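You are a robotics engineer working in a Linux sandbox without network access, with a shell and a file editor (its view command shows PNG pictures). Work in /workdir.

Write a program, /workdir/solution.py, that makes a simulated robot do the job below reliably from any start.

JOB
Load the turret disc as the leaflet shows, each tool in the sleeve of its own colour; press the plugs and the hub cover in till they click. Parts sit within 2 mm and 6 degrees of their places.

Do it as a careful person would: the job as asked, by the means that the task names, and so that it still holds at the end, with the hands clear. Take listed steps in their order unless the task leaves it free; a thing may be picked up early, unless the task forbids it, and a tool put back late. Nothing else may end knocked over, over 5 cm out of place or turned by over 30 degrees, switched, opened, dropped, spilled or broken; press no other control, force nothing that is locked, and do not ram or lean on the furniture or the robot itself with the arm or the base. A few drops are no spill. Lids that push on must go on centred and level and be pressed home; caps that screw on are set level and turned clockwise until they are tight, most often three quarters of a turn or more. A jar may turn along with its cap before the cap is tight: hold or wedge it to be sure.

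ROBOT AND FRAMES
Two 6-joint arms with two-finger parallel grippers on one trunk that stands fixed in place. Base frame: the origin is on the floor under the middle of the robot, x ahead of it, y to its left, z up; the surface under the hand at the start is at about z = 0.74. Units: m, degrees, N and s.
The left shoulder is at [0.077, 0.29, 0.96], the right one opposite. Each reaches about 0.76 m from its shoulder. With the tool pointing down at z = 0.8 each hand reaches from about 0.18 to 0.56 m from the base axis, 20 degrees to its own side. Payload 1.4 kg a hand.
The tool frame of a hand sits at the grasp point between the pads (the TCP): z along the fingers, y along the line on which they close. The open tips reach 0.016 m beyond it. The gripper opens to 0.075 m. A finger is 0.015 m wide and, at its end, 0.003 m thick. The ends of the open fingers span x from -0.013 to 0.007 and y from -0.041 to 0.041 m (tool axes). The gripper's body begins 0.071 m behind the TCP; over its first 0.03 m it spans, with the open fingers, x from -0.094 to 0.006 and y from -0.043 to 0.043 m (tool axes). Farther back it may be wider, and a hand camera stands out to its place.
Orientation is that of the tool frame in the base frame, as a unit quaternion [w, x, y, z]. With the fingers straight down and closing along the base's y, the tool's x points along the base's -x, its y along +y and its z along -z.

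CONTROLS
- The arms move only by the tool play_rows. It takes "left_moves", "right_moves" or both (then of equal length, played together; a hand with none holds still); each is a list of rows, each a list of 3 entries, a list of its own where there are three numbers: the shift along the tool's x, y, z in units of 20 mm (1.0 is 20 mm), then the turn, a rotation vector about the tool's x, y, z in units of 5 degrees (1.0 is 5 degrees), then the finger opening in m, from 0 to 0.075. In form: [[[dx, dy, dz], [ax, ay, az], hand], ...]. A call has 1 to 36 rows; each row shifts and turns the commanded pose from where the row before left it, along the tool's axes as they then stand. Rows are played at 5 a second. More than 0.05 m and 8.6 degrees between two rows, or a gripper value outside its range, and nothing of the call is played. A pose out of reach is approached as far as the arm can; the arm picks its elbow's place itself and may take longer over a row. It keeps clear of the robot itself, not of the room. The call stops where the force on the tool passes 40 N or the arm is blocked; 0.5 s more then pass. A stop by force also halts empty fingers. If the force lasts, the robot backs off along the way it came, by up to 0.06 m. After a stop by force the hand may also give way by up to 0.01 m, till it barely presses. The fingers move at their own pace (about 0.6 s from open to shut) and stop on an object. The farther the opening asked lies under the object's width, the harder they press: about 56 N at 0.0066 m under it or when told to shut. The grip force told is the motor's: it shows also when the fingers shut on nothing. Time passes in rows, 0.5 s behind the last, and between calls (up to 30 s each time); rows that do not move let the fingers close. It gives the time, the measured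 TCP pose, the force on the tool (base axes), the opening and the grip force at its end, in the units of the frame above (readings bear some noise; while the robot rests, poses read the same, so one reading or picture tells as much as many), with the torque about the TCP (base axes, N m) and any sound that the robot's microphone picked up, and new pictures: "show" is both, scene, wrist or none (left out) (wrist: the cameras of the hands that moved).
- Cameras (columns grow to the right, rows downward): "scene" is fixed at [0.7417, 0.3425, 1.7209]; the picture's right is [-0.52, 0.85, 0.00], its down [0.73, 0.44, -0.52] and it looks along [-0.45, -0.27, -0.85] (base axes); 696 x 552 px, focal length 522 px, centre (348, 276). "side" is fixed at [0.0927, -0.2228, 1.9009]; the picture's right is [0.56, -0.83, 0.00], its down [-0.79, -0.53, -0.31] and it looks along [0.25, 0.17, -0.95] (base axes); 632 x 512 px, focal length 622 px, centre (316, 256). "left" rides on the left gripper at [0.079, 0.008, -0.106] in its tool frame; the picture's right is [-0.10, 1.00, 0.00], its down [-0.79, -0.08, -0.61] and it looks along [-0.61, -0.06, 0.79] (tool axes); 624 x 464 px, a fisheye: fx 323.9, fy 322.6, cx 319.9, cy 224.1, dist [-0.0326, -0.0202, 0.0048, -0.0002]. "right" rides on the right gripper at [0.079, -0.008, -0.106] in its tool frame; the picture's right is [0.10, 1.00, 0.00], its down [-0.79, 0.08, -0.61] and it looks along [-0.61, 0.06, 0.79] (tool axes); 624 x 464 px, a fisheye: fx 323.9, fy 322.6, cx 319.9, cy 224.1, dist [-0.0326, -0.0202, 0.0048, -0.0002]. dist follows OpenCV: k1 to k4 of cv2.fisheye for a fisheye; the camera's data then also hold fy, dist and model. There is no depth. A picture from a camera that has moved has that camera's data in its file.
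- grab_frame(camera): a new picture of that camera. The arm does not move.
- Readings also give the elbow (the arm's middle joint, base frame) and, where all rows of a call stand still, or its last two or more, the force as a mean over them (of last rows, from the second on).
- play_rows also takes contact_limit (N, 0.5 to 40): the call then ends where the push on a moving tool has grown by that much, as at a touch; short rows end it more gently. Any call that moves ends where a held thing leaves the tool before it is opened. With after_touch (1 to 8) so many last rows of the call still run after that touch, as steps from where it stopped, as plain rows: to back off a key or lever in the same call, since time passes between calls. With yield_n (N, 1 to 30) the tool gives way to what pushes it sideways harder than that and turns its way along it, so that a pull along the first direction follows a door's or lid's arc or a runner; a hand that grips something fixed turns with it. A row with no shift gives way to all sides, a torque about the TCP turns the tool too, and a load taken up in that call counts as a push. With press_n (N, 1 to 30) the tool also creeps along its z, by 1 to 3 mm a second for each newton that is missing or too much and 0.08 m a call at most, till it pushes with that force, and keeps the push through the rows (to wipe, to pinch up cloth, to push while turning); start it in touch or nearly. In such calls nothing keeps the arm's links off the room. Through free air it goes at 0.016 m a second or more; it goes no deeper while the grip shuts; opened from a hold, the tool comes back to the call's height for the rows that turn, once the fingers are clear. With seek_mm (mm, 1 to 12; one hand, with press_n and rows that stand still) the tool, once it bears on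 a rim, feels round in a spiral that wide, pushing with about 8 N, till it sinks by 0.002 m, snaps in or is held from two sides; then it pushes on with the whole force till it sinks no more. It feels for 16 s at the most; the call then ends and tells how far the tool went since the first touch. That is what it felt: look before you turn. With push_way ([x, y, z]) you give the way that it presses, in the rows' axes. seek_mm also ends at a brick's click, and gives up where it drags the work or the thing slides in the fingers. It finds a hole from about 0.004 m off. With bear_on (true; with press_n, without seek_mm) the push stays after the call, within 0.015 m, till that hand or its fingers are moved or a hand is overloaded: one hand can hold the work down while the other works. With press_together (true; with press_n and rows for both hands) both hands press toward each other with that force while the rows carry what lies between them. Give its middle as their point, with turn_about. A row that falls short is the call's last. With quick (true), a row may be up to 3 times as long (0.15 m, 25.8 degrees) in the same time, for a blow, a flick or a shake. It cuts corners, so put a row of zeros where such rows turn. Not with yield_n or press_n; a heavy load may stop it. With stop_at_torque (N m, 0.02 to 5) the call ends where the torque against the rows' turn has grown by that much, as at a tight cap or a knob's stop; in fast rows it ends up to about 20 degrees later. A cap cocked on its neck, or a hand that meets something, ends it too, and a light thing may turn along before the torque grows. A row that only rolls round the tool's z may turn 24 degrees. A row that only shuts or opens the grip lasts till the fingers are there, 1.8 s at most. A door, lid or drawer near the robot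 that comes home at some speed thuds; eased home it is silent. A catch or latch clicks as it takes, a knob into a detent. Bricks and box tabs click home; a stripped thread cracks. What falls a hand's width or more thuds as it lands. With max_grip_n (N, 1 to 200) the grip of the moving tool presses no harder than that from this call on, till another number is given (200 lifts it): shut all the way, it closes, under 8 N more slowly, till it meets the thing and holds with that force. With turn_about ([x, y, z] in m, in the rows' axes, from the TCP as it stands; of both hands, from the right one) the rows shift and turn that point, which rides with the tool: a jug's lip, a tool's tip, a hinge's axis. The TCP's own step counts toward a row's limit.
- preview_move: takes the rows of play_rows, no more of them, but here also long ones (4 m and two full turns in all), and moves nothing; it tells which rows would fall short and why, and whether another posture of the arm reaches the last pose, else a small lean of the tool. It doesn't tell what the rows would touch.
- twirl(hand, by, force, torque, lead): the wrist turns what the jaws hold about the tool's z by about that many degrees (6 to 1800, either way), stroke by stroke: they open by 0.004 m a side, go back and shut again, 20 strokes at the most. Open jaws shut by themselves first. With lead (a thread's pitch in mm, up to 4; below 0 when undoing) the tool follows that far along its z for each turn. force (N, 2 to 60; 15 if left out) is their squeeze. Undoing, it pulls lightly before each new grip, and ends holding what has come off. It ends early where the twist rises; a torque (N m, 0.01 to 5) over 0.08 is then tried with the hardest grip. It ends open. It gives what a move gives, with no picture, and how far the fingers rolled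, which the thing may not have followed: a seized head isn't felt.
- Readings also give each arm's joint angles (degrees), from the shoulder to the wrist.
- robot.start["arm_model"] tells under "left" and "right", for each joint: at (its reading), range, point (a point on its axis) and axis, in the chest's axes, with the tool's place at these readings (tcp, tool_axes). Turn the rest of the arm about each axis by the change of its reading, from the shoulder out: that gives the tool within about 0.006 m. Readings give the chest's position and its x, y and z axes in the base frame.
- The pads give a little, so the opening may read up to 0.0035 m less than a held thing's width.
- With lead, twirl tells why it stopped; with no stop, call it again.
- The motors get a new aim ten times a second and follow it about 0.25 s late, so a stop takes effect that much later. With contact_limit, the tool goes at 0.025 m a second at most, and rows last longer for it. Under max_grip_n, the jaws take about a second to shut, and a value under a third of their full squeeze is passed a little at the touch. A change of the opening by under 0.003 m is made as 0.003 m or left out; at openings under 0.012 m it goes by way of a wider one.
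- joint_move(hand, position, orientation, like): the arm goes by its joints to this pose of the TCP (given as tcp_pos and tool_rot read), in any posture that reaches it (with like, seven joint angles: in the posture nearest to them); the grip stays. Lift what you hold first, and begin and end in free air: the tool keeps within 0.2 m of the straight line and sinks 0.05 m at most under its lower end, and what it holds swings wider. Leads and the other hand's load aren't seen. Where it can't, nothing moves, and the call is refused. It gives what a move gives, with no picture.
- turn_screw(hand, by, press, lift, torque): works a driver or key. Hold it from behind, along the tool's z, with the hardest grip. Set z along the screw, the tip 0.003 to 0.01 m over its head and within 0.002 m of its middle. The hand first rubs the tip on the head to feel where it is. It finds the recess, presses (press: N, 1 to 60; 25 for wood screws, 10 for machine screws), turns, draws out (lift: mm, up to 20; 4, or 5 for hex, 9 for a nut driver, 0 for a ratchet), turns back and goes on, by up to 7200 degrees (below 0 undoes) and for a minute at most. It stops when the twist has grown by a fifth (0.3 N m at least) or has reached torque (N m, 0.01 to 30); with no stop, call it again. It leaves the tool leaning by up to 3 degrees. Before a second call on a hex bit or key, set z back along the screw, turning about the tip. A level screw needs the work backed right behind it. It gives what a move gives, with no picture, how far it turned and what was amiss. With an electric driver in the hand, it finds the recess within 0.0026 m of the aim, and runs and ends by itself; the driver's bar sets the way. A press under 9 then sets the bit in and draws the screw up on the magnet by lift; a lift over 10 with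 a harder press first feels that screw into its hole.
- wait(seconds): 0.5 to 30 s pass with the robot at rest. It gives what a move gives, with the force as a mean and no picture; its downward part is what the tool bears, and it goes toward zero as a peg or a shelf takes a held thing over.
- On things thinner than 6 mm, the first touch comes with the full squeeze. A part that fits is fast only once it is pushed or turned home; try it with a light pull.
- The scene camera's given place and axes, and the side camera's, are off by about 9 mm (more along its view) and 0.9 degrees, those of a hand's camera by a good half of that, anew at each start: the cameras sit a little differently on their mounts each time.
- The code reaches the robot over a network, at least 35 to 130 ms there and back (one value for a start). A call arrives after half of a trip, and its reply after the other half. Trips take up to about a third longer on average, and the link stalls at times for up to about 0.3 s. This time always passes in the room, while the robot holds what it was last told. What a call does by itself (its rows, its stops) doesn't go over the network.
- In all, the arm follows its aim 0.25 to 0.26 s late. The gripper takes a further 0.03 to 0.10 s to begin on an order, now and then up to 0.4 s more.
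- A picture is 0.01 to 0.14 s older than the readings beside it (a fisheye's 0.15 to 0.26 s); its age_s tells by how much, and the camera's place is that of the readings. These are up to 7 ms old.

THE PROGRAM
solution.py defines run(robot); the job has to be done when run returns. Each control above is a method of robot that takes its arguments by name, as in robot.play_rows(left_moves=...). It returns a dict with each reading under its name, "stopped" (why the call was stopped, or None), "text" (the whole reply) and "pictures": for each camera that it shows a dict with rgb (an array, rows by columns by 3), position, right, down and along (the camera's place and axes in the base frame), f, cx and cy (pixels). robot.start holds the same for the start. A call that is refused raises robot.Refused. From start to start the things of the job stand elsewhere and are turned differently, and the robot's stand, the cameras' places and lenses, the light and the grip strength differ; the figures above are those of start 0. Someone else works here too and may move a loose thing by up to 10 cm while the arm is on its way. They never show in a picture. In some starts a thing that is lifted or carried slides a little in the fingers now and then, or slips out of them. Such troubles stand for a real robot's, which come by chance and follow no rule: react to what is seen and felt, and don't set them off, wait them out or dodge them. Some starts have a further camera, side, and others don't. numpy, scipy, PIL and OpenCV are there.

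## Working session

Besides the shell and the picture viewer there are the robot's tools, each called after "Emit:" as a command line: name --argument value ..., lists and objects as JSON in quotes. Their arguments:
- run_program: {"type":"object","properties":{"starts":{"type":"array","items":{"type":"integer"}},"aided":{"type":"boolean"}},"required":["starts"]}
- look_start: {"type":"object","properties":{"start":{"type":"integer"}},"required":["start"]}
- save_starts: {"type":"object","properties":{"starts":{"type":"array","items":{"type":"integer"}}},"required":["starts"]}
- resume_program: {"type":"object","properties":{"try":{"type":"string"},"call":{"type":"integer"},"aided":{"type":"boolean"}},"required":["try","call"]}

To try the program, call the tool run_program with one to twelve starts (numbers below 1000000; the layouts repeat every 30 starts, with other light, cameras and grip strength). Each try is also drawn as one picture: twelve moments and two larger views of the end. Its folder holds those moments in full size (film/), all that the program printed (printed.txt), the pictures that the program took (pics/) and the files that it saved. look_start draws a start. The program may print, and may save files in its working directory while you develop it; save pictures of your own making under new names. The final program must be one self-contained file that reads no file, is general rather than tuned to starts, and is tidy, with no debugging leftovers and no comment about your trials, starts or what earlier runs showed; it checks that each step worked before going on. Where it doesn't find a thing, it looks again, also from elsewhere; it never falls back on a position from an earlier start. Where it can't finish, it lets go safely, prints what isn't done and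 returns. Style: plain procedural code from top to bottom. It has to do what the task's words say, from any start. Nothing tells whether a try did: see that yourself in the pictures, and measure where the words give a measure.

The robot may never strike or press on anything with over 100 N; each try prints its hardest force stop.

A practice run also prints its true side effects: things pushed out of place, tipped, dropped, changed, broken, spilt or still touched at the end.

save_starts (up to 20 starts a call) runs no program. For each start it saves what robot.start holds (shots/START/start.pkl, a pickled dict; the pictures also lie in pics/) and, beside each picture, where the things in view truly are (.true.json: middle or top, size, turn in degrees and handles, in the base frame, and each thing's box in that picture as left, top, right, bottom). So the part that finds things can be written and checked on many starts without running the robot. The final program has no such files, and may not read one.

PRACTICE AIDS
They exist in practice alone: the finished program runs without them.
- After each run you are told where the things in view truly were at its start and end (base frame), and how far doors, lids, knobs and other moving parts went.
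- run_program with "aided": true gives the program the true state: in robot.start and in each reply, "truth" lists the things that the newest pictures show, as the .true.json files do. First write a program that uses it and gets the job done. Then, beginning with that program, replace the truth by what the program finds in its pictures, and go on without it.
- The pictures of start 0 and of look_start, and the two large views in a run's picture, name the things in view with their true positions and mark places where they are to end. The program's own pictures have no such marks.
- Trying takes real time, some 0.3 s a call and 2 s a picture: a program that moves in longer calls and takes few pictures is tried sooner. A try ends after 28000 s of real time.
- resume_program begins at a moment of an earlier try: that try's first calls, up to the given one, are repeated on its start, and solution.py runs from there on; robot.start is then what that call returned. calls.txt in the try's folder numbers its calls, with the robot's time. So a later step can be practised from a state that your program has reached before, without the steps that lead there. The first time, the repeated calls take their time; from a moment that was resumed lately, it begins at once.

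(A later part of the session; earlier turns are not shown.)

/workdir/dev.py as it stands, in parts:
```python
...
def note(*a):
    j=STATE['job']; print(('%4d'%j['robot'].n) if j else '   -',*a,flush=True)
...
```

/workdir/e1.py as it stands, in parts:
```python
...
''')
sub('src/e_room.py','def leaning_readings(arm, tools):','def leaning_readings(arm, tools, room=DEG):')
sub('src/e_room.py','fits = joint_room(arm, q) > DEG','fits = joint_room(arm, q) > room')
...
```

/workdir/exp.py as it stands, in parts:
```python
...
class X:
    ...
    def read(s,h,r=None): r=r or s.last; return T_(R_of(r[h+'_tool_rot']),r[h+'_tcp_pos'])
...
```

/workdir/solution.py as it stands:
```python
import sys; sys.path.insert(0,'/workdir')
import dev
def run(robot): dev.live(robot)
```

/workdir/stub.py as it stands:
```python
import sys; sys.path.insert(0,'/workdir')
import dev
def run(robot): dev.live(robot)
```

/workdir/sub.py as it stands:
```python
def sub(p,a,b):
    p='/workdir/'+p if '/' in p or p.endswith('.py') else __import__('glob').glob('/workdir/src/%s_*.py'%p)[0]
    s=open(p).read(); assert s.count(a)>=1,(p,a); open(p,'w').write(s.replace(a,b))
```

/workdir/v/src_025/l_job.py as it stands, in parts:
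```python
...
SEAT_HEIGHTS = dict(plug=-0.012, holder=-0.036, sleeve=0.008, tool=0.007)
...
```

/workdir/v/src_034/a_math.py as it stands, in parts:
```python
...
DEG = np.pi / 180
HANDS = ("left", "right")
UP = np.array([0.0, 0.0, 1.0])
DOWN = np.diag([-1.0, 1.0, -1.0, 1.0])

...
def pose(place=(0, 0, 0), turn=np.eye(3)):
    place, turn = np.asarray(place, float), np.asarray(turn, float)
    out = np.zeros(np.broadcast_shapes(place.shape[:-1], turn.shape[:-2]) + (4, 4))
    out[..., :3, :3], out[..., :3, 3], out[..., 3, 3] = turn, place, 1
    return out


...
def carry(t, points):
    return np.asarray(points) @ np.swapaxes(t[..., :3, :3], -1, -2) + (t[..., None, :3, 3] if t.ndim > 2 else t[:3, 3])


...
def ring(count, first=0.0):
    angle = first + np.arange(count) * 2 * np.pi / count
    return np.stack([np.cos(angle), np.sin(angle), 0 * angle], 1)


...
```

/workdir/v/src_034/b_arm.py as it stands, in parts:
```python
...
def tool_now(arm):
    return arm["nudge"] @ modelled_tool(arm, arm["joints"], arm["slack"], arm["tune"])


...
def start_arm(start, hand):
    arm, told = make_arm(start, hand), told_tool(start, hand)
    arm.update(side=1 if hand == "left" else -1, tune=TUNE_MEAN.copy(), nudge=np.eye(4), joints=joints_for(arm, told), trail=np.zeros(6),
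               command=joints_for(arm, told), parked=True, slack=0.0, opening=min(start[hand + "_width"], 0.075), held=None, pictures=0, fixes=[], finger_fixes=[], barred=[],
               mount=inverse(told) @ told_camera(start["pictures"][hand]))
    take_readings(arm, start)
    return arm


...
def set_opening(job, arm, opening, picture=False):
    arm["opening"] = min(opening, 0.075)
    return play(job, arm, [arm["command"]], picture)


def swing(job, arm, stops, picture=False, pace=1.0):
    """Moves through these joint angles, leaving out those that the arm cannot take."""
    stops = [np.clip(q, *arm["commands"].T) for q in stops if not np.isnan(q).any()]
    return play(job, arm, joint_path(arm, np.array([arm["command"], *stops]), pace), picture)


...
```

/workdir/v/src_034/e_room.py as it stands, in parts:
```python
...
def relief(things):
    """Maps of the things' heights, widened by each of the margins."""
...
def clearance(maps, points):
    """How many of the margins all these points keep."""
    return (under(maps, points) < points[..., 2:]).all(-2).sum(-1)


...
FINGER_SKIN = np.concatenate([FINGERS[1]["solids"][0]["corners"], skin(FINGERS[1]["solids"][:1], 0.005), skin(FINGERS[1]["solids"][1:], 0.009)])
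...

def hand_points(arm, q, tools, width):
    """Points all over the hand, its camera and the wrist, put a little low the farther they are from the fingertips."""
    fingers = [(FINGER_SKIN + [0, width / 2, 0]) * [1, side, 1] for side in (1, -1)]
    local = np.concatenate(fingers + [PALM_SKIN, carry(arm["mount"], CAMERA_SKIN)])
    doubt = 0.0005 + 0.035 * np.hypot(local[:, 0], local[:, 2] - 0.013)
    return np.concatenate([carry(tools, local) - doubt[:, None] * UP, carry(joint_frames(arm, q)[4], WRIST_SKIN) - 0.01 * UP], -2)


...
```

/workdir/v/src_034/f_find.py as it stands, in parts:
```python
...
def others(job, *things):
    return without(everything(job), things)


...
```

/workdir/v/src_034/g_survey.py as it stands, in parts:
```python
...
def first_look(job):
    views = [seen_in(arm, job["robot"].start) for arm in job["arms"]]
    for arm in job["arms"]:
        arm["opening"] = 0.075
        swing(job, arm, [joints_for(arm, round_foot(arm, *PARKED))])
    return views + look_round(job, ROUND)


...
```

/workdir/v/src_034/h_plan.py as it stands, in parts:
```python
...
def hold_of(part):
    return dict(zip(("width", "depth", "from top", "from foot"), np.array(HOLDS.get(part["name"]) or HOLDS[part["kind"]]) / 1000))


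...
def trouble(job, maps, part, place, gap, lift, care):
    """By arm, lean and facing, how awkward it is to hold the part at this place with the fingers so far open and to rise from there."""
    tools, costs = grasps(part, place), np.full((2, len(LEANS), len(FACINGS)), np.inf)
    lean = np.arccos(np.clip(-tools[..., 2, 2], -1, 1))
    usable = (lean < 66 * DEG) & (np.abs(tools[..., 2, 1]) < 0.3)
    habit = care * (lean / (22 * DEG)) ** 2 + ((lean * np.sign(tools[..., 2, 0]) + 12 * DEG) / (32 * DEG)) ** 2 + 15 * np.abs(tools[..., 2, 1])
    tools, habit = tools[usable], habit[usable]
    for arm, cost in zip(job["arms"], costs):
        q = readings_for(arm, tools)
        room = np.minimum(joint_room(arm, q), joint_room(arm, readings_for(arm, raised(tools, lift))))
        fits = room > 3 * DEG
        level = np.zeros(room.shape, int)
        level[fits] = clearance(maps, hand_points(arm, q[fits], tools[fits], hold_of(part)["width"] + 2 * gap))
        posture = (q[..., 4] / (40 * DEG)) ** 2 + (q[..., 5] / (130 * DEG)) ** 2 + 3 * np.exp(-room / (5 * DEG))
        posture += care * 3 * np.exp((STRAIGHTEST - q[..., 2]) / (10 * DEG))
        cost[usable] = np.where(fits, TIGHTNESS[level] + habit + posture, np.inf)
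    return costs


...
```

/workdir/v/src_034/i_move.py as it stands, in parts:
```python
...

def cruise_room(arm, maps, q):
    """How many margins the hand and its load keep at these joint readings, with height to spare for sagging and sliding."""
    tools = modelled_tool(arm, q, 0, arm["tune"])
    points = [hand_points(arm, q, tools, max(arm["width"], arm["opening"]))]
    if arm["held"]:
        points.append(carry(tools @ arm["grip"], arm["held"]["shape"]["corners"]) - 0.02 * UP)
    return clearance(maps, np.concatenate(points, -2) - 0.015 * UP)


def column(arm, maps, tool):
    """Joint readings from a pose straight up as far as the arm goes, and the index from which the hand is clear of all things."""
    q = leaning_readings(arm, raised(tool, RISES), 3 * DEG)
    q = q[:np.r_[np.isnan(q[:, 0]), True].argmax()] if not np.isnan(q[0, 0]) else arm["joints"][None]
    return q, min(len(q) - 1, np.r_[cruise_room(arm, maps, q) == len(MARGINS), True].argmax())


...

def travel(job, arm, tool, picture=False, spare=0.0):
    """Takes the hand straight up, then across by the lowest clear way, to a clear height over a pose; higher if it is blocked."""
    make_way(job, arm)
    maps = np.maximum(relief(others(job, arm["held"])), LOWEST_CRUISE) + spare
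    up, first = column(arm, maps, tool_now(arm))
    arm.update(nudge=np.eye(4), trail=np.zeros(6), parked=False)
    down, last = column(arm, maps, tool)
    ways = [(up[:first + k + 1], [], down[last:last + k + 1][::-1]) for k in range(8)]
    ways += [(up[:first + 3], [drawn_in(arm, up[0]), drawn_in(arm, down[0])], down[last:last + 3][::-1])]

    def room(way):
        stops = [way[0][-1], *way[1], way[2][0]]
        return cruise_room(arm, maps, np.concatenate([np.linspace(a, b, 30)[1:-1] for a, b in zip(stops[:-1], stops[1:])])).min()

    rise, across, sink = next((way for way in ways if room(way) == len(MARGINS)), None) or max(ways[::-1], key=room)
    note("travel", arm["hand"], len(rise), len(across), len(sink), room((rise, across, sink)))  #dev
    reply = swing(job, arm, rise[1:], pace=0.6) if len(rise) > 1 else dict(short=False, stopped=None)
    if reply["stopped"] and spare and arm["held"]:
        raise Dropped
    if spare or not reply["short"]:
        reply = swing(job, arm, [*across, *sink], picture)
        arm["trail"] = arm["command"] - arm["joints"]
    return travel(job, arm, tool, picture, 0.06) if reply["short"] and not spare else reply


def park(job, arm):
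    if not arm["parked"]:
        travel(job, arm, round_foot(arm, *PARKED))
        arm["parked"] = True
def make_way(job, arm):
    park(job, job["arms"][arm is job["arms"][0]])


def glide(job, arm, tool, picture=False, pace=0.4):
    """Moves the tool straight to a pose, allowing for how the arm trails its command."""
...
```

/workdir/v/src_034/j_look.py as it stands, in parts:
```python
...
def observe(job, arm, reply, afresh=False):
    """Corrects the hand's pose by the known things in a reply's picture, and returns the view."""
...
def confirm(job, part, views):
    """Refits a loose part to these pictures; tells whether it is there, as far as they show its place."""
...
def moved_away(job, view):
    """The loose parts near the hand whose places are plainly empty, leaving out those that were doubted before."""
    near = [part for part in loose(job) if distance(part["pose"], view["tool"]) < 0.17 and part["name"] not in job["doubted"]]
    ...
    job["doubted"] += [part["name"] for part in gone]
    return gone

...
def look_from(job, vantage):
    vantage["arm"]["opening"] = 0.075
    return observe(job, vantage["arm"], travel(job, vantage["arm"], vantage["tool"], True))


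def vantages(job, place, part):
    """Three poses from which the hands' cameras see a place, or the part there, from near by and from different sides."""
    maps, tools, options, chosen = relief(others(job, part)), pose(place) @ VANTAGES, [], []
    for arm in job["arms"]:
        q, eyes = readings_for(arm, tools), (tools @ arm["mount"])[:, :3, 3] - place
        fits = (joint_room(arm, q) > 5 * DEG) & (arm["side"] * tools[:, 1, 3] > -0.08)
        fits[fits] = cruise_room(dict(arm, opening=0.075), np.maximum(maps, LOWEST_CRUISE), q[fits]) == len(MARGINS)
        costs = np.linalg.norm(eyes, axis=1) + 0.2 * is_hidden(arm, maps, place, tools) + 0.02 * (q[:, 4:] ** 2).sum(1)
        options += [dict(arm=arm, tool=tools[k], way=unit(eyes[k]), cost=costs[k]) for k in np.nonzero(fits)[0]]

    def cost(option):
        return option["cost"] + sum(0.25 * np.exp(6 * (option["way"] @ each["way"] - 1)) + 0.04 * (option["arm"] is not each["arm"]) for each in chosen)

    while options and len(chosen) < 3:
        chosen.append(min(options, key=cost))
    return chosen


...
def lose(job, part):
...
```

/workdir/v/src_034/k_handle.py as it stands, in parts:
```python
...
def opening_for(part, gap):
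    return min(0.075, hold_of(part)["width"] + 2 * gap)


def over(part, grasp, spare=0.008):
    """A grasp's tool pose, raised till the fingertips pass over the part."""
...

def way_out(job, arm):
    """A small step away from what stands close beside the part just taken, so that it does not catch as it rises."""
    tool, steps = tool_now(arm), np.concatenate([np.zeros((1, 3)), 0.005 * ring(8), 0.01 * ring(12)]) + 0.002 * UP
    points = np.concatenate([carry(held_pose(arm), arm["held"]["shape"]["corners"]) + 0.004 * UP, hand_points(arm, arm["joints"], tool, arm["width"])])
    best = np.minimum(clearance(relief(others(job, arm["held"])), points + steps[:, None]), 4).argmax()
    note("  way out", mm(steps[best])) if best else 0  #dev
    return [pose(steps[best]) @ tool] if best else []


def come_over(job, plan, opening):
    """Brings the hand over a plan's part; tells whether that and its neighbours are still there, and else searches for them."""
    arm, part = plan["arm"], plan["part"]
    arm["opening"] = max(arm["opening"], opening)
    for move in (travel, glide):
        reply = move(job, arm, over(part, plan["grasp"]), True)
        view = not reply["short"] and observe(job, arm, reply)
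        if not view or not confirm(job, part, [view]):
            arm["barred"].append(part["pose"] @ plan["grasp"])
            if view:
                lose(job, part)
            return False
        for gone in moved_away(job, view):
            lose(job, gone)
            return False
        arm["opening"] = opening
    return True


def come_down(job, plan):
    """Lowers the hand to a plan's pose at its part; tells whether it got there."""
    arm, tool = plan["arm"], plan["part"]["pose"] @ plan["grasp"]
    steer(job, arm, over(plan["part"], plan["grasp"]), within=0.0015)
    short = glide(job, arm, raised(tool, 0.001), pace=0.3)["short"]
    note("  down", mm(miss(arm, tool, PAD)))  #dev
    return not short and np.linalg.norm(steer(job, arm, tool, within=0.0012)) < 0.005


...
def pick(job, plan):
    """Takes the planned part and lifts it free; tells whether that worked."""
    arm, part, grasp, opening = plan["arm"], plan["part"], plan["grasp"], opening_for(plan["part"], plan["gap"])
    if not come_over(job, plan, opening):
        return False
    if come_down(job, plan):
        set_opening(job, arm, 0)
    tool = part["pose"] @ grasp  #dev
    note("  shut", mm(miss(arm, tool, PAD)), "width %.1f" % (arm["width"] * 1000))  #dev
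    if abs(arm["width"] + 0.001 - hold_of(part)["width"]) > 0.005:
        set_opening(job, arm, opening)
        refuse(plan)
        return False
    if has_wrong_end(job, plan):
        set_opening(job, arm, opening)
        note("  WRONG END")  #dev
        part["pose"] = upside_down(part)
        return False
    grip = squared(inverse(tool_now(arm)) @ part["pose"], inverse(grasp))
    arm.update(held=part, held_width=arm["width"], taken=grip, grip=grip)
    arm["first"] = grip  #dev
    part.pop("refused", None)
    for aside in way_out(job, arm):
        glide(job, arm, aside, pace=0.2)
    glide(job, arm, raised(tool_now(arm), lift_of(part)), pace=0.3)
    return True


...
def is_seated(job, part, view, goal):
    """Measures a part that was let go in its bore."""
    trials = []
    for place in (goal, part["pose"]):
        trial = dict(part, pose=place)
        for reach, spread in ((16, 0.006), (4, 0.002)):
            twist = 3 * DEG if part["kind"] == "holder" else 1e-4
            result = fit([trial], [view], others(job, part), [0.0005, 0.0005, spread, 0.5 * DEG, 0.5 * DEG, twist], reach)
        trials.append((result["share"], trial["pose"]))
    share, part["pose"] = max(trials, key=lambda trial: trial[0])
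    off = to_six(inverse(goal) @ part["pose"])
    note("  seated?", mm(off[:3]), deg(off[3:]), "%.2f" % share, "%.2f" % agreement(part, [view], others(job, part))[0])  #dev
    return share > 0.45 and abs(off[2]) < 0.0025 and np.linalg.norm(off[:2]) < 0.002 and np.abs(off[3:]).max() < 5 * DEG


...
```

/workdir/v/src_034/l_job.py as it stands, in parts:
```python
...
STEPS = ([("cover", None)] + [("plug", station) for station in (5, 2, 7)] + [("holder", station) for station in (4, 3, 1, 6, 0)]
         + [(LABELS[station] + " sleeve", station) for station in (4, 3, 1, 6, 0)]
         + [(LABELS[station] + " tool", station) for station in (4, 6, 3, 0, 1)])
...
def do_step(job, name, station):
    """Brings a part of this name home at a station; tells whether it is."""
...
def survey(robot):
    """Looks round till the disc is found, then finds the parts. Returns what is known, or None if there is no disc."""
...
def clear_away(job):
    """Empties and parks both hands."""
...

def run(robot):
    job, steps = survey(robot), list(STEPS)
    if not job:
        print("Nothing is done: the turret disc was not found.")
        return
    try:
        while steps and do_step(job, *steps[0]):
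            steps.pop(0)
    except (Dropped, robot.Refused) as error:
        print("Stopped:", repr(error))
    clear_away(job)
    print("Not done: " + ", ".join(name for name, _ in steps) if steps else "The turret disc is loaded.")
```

```bash
cd /workdir && export OMP_NUM_THREADS=1 OPENBLAS_NUM_THREADS=1 && cat > e5.py <<'E'
from sub import sub
sub('src/e_room.py','''def hand_points(arm, q, tools, width):
    """Points all over the hand, its camera and the wrist, put a little low the farther they are from the fingertips."""
    fingers = [(FINGER_SKIN + [0, width / 2, 0]) * [1, side, 1] for side in (1, -1)]''','''def hand_points(arm, q, tools, *widths):
    """Points all over the fingers at these openings, the hand, its camera and the wrist; a little low the farther they are from the tips."""
    fingers = [(FINGER_SKIN + [0, width / 2, 0]) * [1, side, 1] for width in widths for side in (1, -1)]''')
sub('h','''    tools, habit = tools[usable], habit[usable]
''','''    tools, habit, width = tools[usable], habit[usable], hold_of(part)["width"]
''')
sub('h','hand_points(arm, q[fits], tools[fits], hold_of(part)["width"] + 2 * gap)','hand_points(arm, q[fits], tools[fits], width, width + 2 * gap)')
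sub('i','''def travel(job, arm, tool, picture=False, spare=0.0):
    """Takes the hand straight up, then across by the lowest clear way, to a clear height over a pose; higher if it is blocked."""
    make_way(job, arm)
    maps = np.maximum(relief(others(job, arm["held"])), LOWEST_CRUISE) + spare
    up, first = column(arm, maps, tool_now(arm))
    arm.update(nudge=np.eye(4), trail=np.zeros(6), parked=False)
    down, last = column(arm, maps, tool)
''','''def step_clear(job, arm):
    """Takes a small step away from what stands close beside the hand or its load, so that neither catches on rising."""
    tool, steps = tool_now(arm), np.concatenate([np.zeros((1, 3)), 0.005 * ring(8), 0.01 * ring(12)]) + 0.002 * UP
    points = [hand_points(arm, arm["joints"], tool, arm["width"])]
    if arm["held"]:
        points.append(carry(tool @ arm["grip"], arm["held"]["shape"]["corners"]) + 0.004 * UP)
    best = np.minimum(clearance(relief(others(job, arm["held"])), np.concatenate(points) + steps[:, None]), 4).argmax()
    if best:
        note("  way out", mm(steps[best]))  #dev
        glide(job, arm, pose(steps[best]) @ tool, pace=0.2)


def travel(job, arm, tool, picture=False, opening=0.0, spare=0.0):
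    """Takes the hand straight up, then across by the lowest clear way, to a clear height over a pose; higher if it is blocked.

    Once they are clear, the fingers open at least so far."""
    make_way(job, arm)
    maps, opening = np.maximum(relief(others(job, arm["held"])), LOWEST_CRUISE) + spare, max(opening, arm["opening"])
    up, first = column(arm, maps, tool_now(arm), opening)
    arm.update(nudge=np.eye(4), trail=np.zeros(6), parked=False)
    down, last = column(arm, maps, tool, opening)
''')
sub('i','''        return cruise_room(arm, maps, np.concatenate([np.linspace(a, b, 30)[1:-1] for a, b in zip(stops[:-1], stops[1:])])).min()''',
'''        return cruise_room(arm, maps, np.concatenate([np.linspace(a, b, 30)[1:-1] for a, b in zip(stops[:-1], stops[1:])]), opening).min()''')
sub('i','''    if spare or not reply["short"]:
        reply = swing(job, arm, [*across, *sink], picture)
        arm["trail"] = arm["command"] - arm["joints"]
    return travel(job, arm, tool, picture, 0.06) if reply["short"] and not spare else reply
''','''    if spare or not reply["short"]:
        arm["opening"] = opening
        reply = swing(job, arm, [*across, *sink], picture)
        arm["trail"] = arm["command"] - arm["joints"]
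    if spare or not reply["short"]:
        return reply
    step_clear(job, arm)
    return travel(job, arm, tool, picture, opening, 0.06)
''')
sub('i','def cruise_room(arm, maps, q):','def cruise_room(arm, maps, q, opening):')
sub('i','max(arm["width"], arm["opening"]))]','max(arm["width"], opening))]')
sub('i','def column(arm, maps, tool):','def column(arm, maps, tool, opening):')
sub('i','np.r_[cruise_room(arm, maps, q) == len','np.r_[cruise_room(arm, maps, q, opening) == len')
sub('j','''    vantage["arm"]["opening"] = 0.075
    return observe(job, vantage["arm"], travel(job, vantage["arm"], vantage["tool"], True))''','''    return observe(job, vantage["arm"], travel(job, vantage["arm"], vantage["tool"], True, WIDEST))''')
sub('j','cruise_room(dict(arm, opening=0.075), np.maximum(maps, LOWEST_CRUISE), q[fits])','cruise_room(arm, np.maximum(maps, LOWEST_CRUISE), q[fits], WIDEST)')
sub('a','''HANDS = ("left", "right")
''','''HANDS = ("left", "right")
WIDEST = 0.075
''')
sub('b','min(start[hand + "_width"], 0.075)','WIDEST')
sub('b','arm["opening"] = min(opening, 0.075)','arm["opening"] = opening')
sub('g','''        arm["opening"] = 0.075
''','')
sub('k','min(0.075, hold_of','min(WIDEST, hold_of')
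s=open('src/k_handle.py').read()
a=s.index('def way_out'); b=s.index('def come_over')
s=s[:a]+s[b:]; open('src/k_handle.py','w').write(s)
sub('k','''    for aside in way_out(job, arm):
        glide(job, arm, aside, pace=0.2)
''','''    step_clear(job, arm)
''')
a=s.index('def come_over'); b=s.index('def come_down')
sub('k',s[a:b],'''def is_still_there(job, plan, reply):
    """Tells from a picture taken on the way to a plan's part whether that and its neighbours are in place, and else searches for them."""
    arm, part = plan["arm"], plan["part"]
    if reply["short"]:
        arm["barred"].append(part["pose"] @ plan["grasp"])
        return False
    view = observe(job, arm, reply)
    if confirm(job, part, [view]):
        gone = moved_away(job, view)
    else:
        gone = [part]
        arm["barred"].append(part["pose"] @ plan["grasp"])
    if gone:
        lose(job, gone[0])
    return not gone


def come_over(job, plan, opening):
    """Brings the hand over a plan's part, looking from high and from low; tells whether all is as planned."""
    arm, part = plan["arm"], plan["part"]
    if not is_still_there(job, plan, travel(job, arm, over(part, plan["grasp"]), True, opening)):
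        return False
    arm["opening"] = opening
    return is_still_there(job, plan, glide(job, arm, over(part, plan["grasp"]), True))


''')
sub('k','return share > 0.45 and abs(off[2]) < 0.0025 and np.linalg.norm(off[:2]) < 0.002 and np.abs(off[3:]).max() < 5 * DEG','return share > 0.38 and np.abs(off[:3]).max() < 0.003 and np.abs(off[3:]).max() < 5 * DEG')
s=open('src/l_job.py').read()
a=s.index('def run(robot)')
sub('l',s[a:],'''def run(robot):
    job, steps = survey(robot), list(STEPS)
    if not job:
        print("Nothing is done: the turret disc was not found.")
        return
    try:
        for kind in SEAT_HEIGHTS:
            for step in [step for step in steps if step[0].endswith(kind)] * 2:
                if step in steps and do_step(job, *step):
                    steps.remove(step)
            if any(name.endswith(kind) for name, _ in steps):
                break
    except (Dropped, robot.Refused) as error:
        print("Stopped:", repr(error))
    clear_away(job)
    print("Not done: " + ", ".join(name for name, _ in steps) if steps else "The turret disc is loaded.")
''')
E
python e5.py; grep -n "0\.075" src/*.py | cut -c1-150; time python t58.py 0 6 8
```

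```text
src/a_math.py:12:WIDEST = 0.075
== layout 0 [ 0.384 -0.053]
  plug           7 r c18.8 l20 w20>20 j56 13,31>0,-6 g
  36 s
== layout 6 [0.373 0.119]
  27 s
== layout 8 [0.384 0.043]
  28 s
real	1m31.887s
user	1m25.458s
sys	0m4.725s
```

```bash
cd /workdir && wc -l v/mon.txt; head -8 v/mon.txt; cp -r src v/src_035; cmp stub.py solution.py
```

```text
1 v/mon.txt
bash: line 84: setsid: command not found
```

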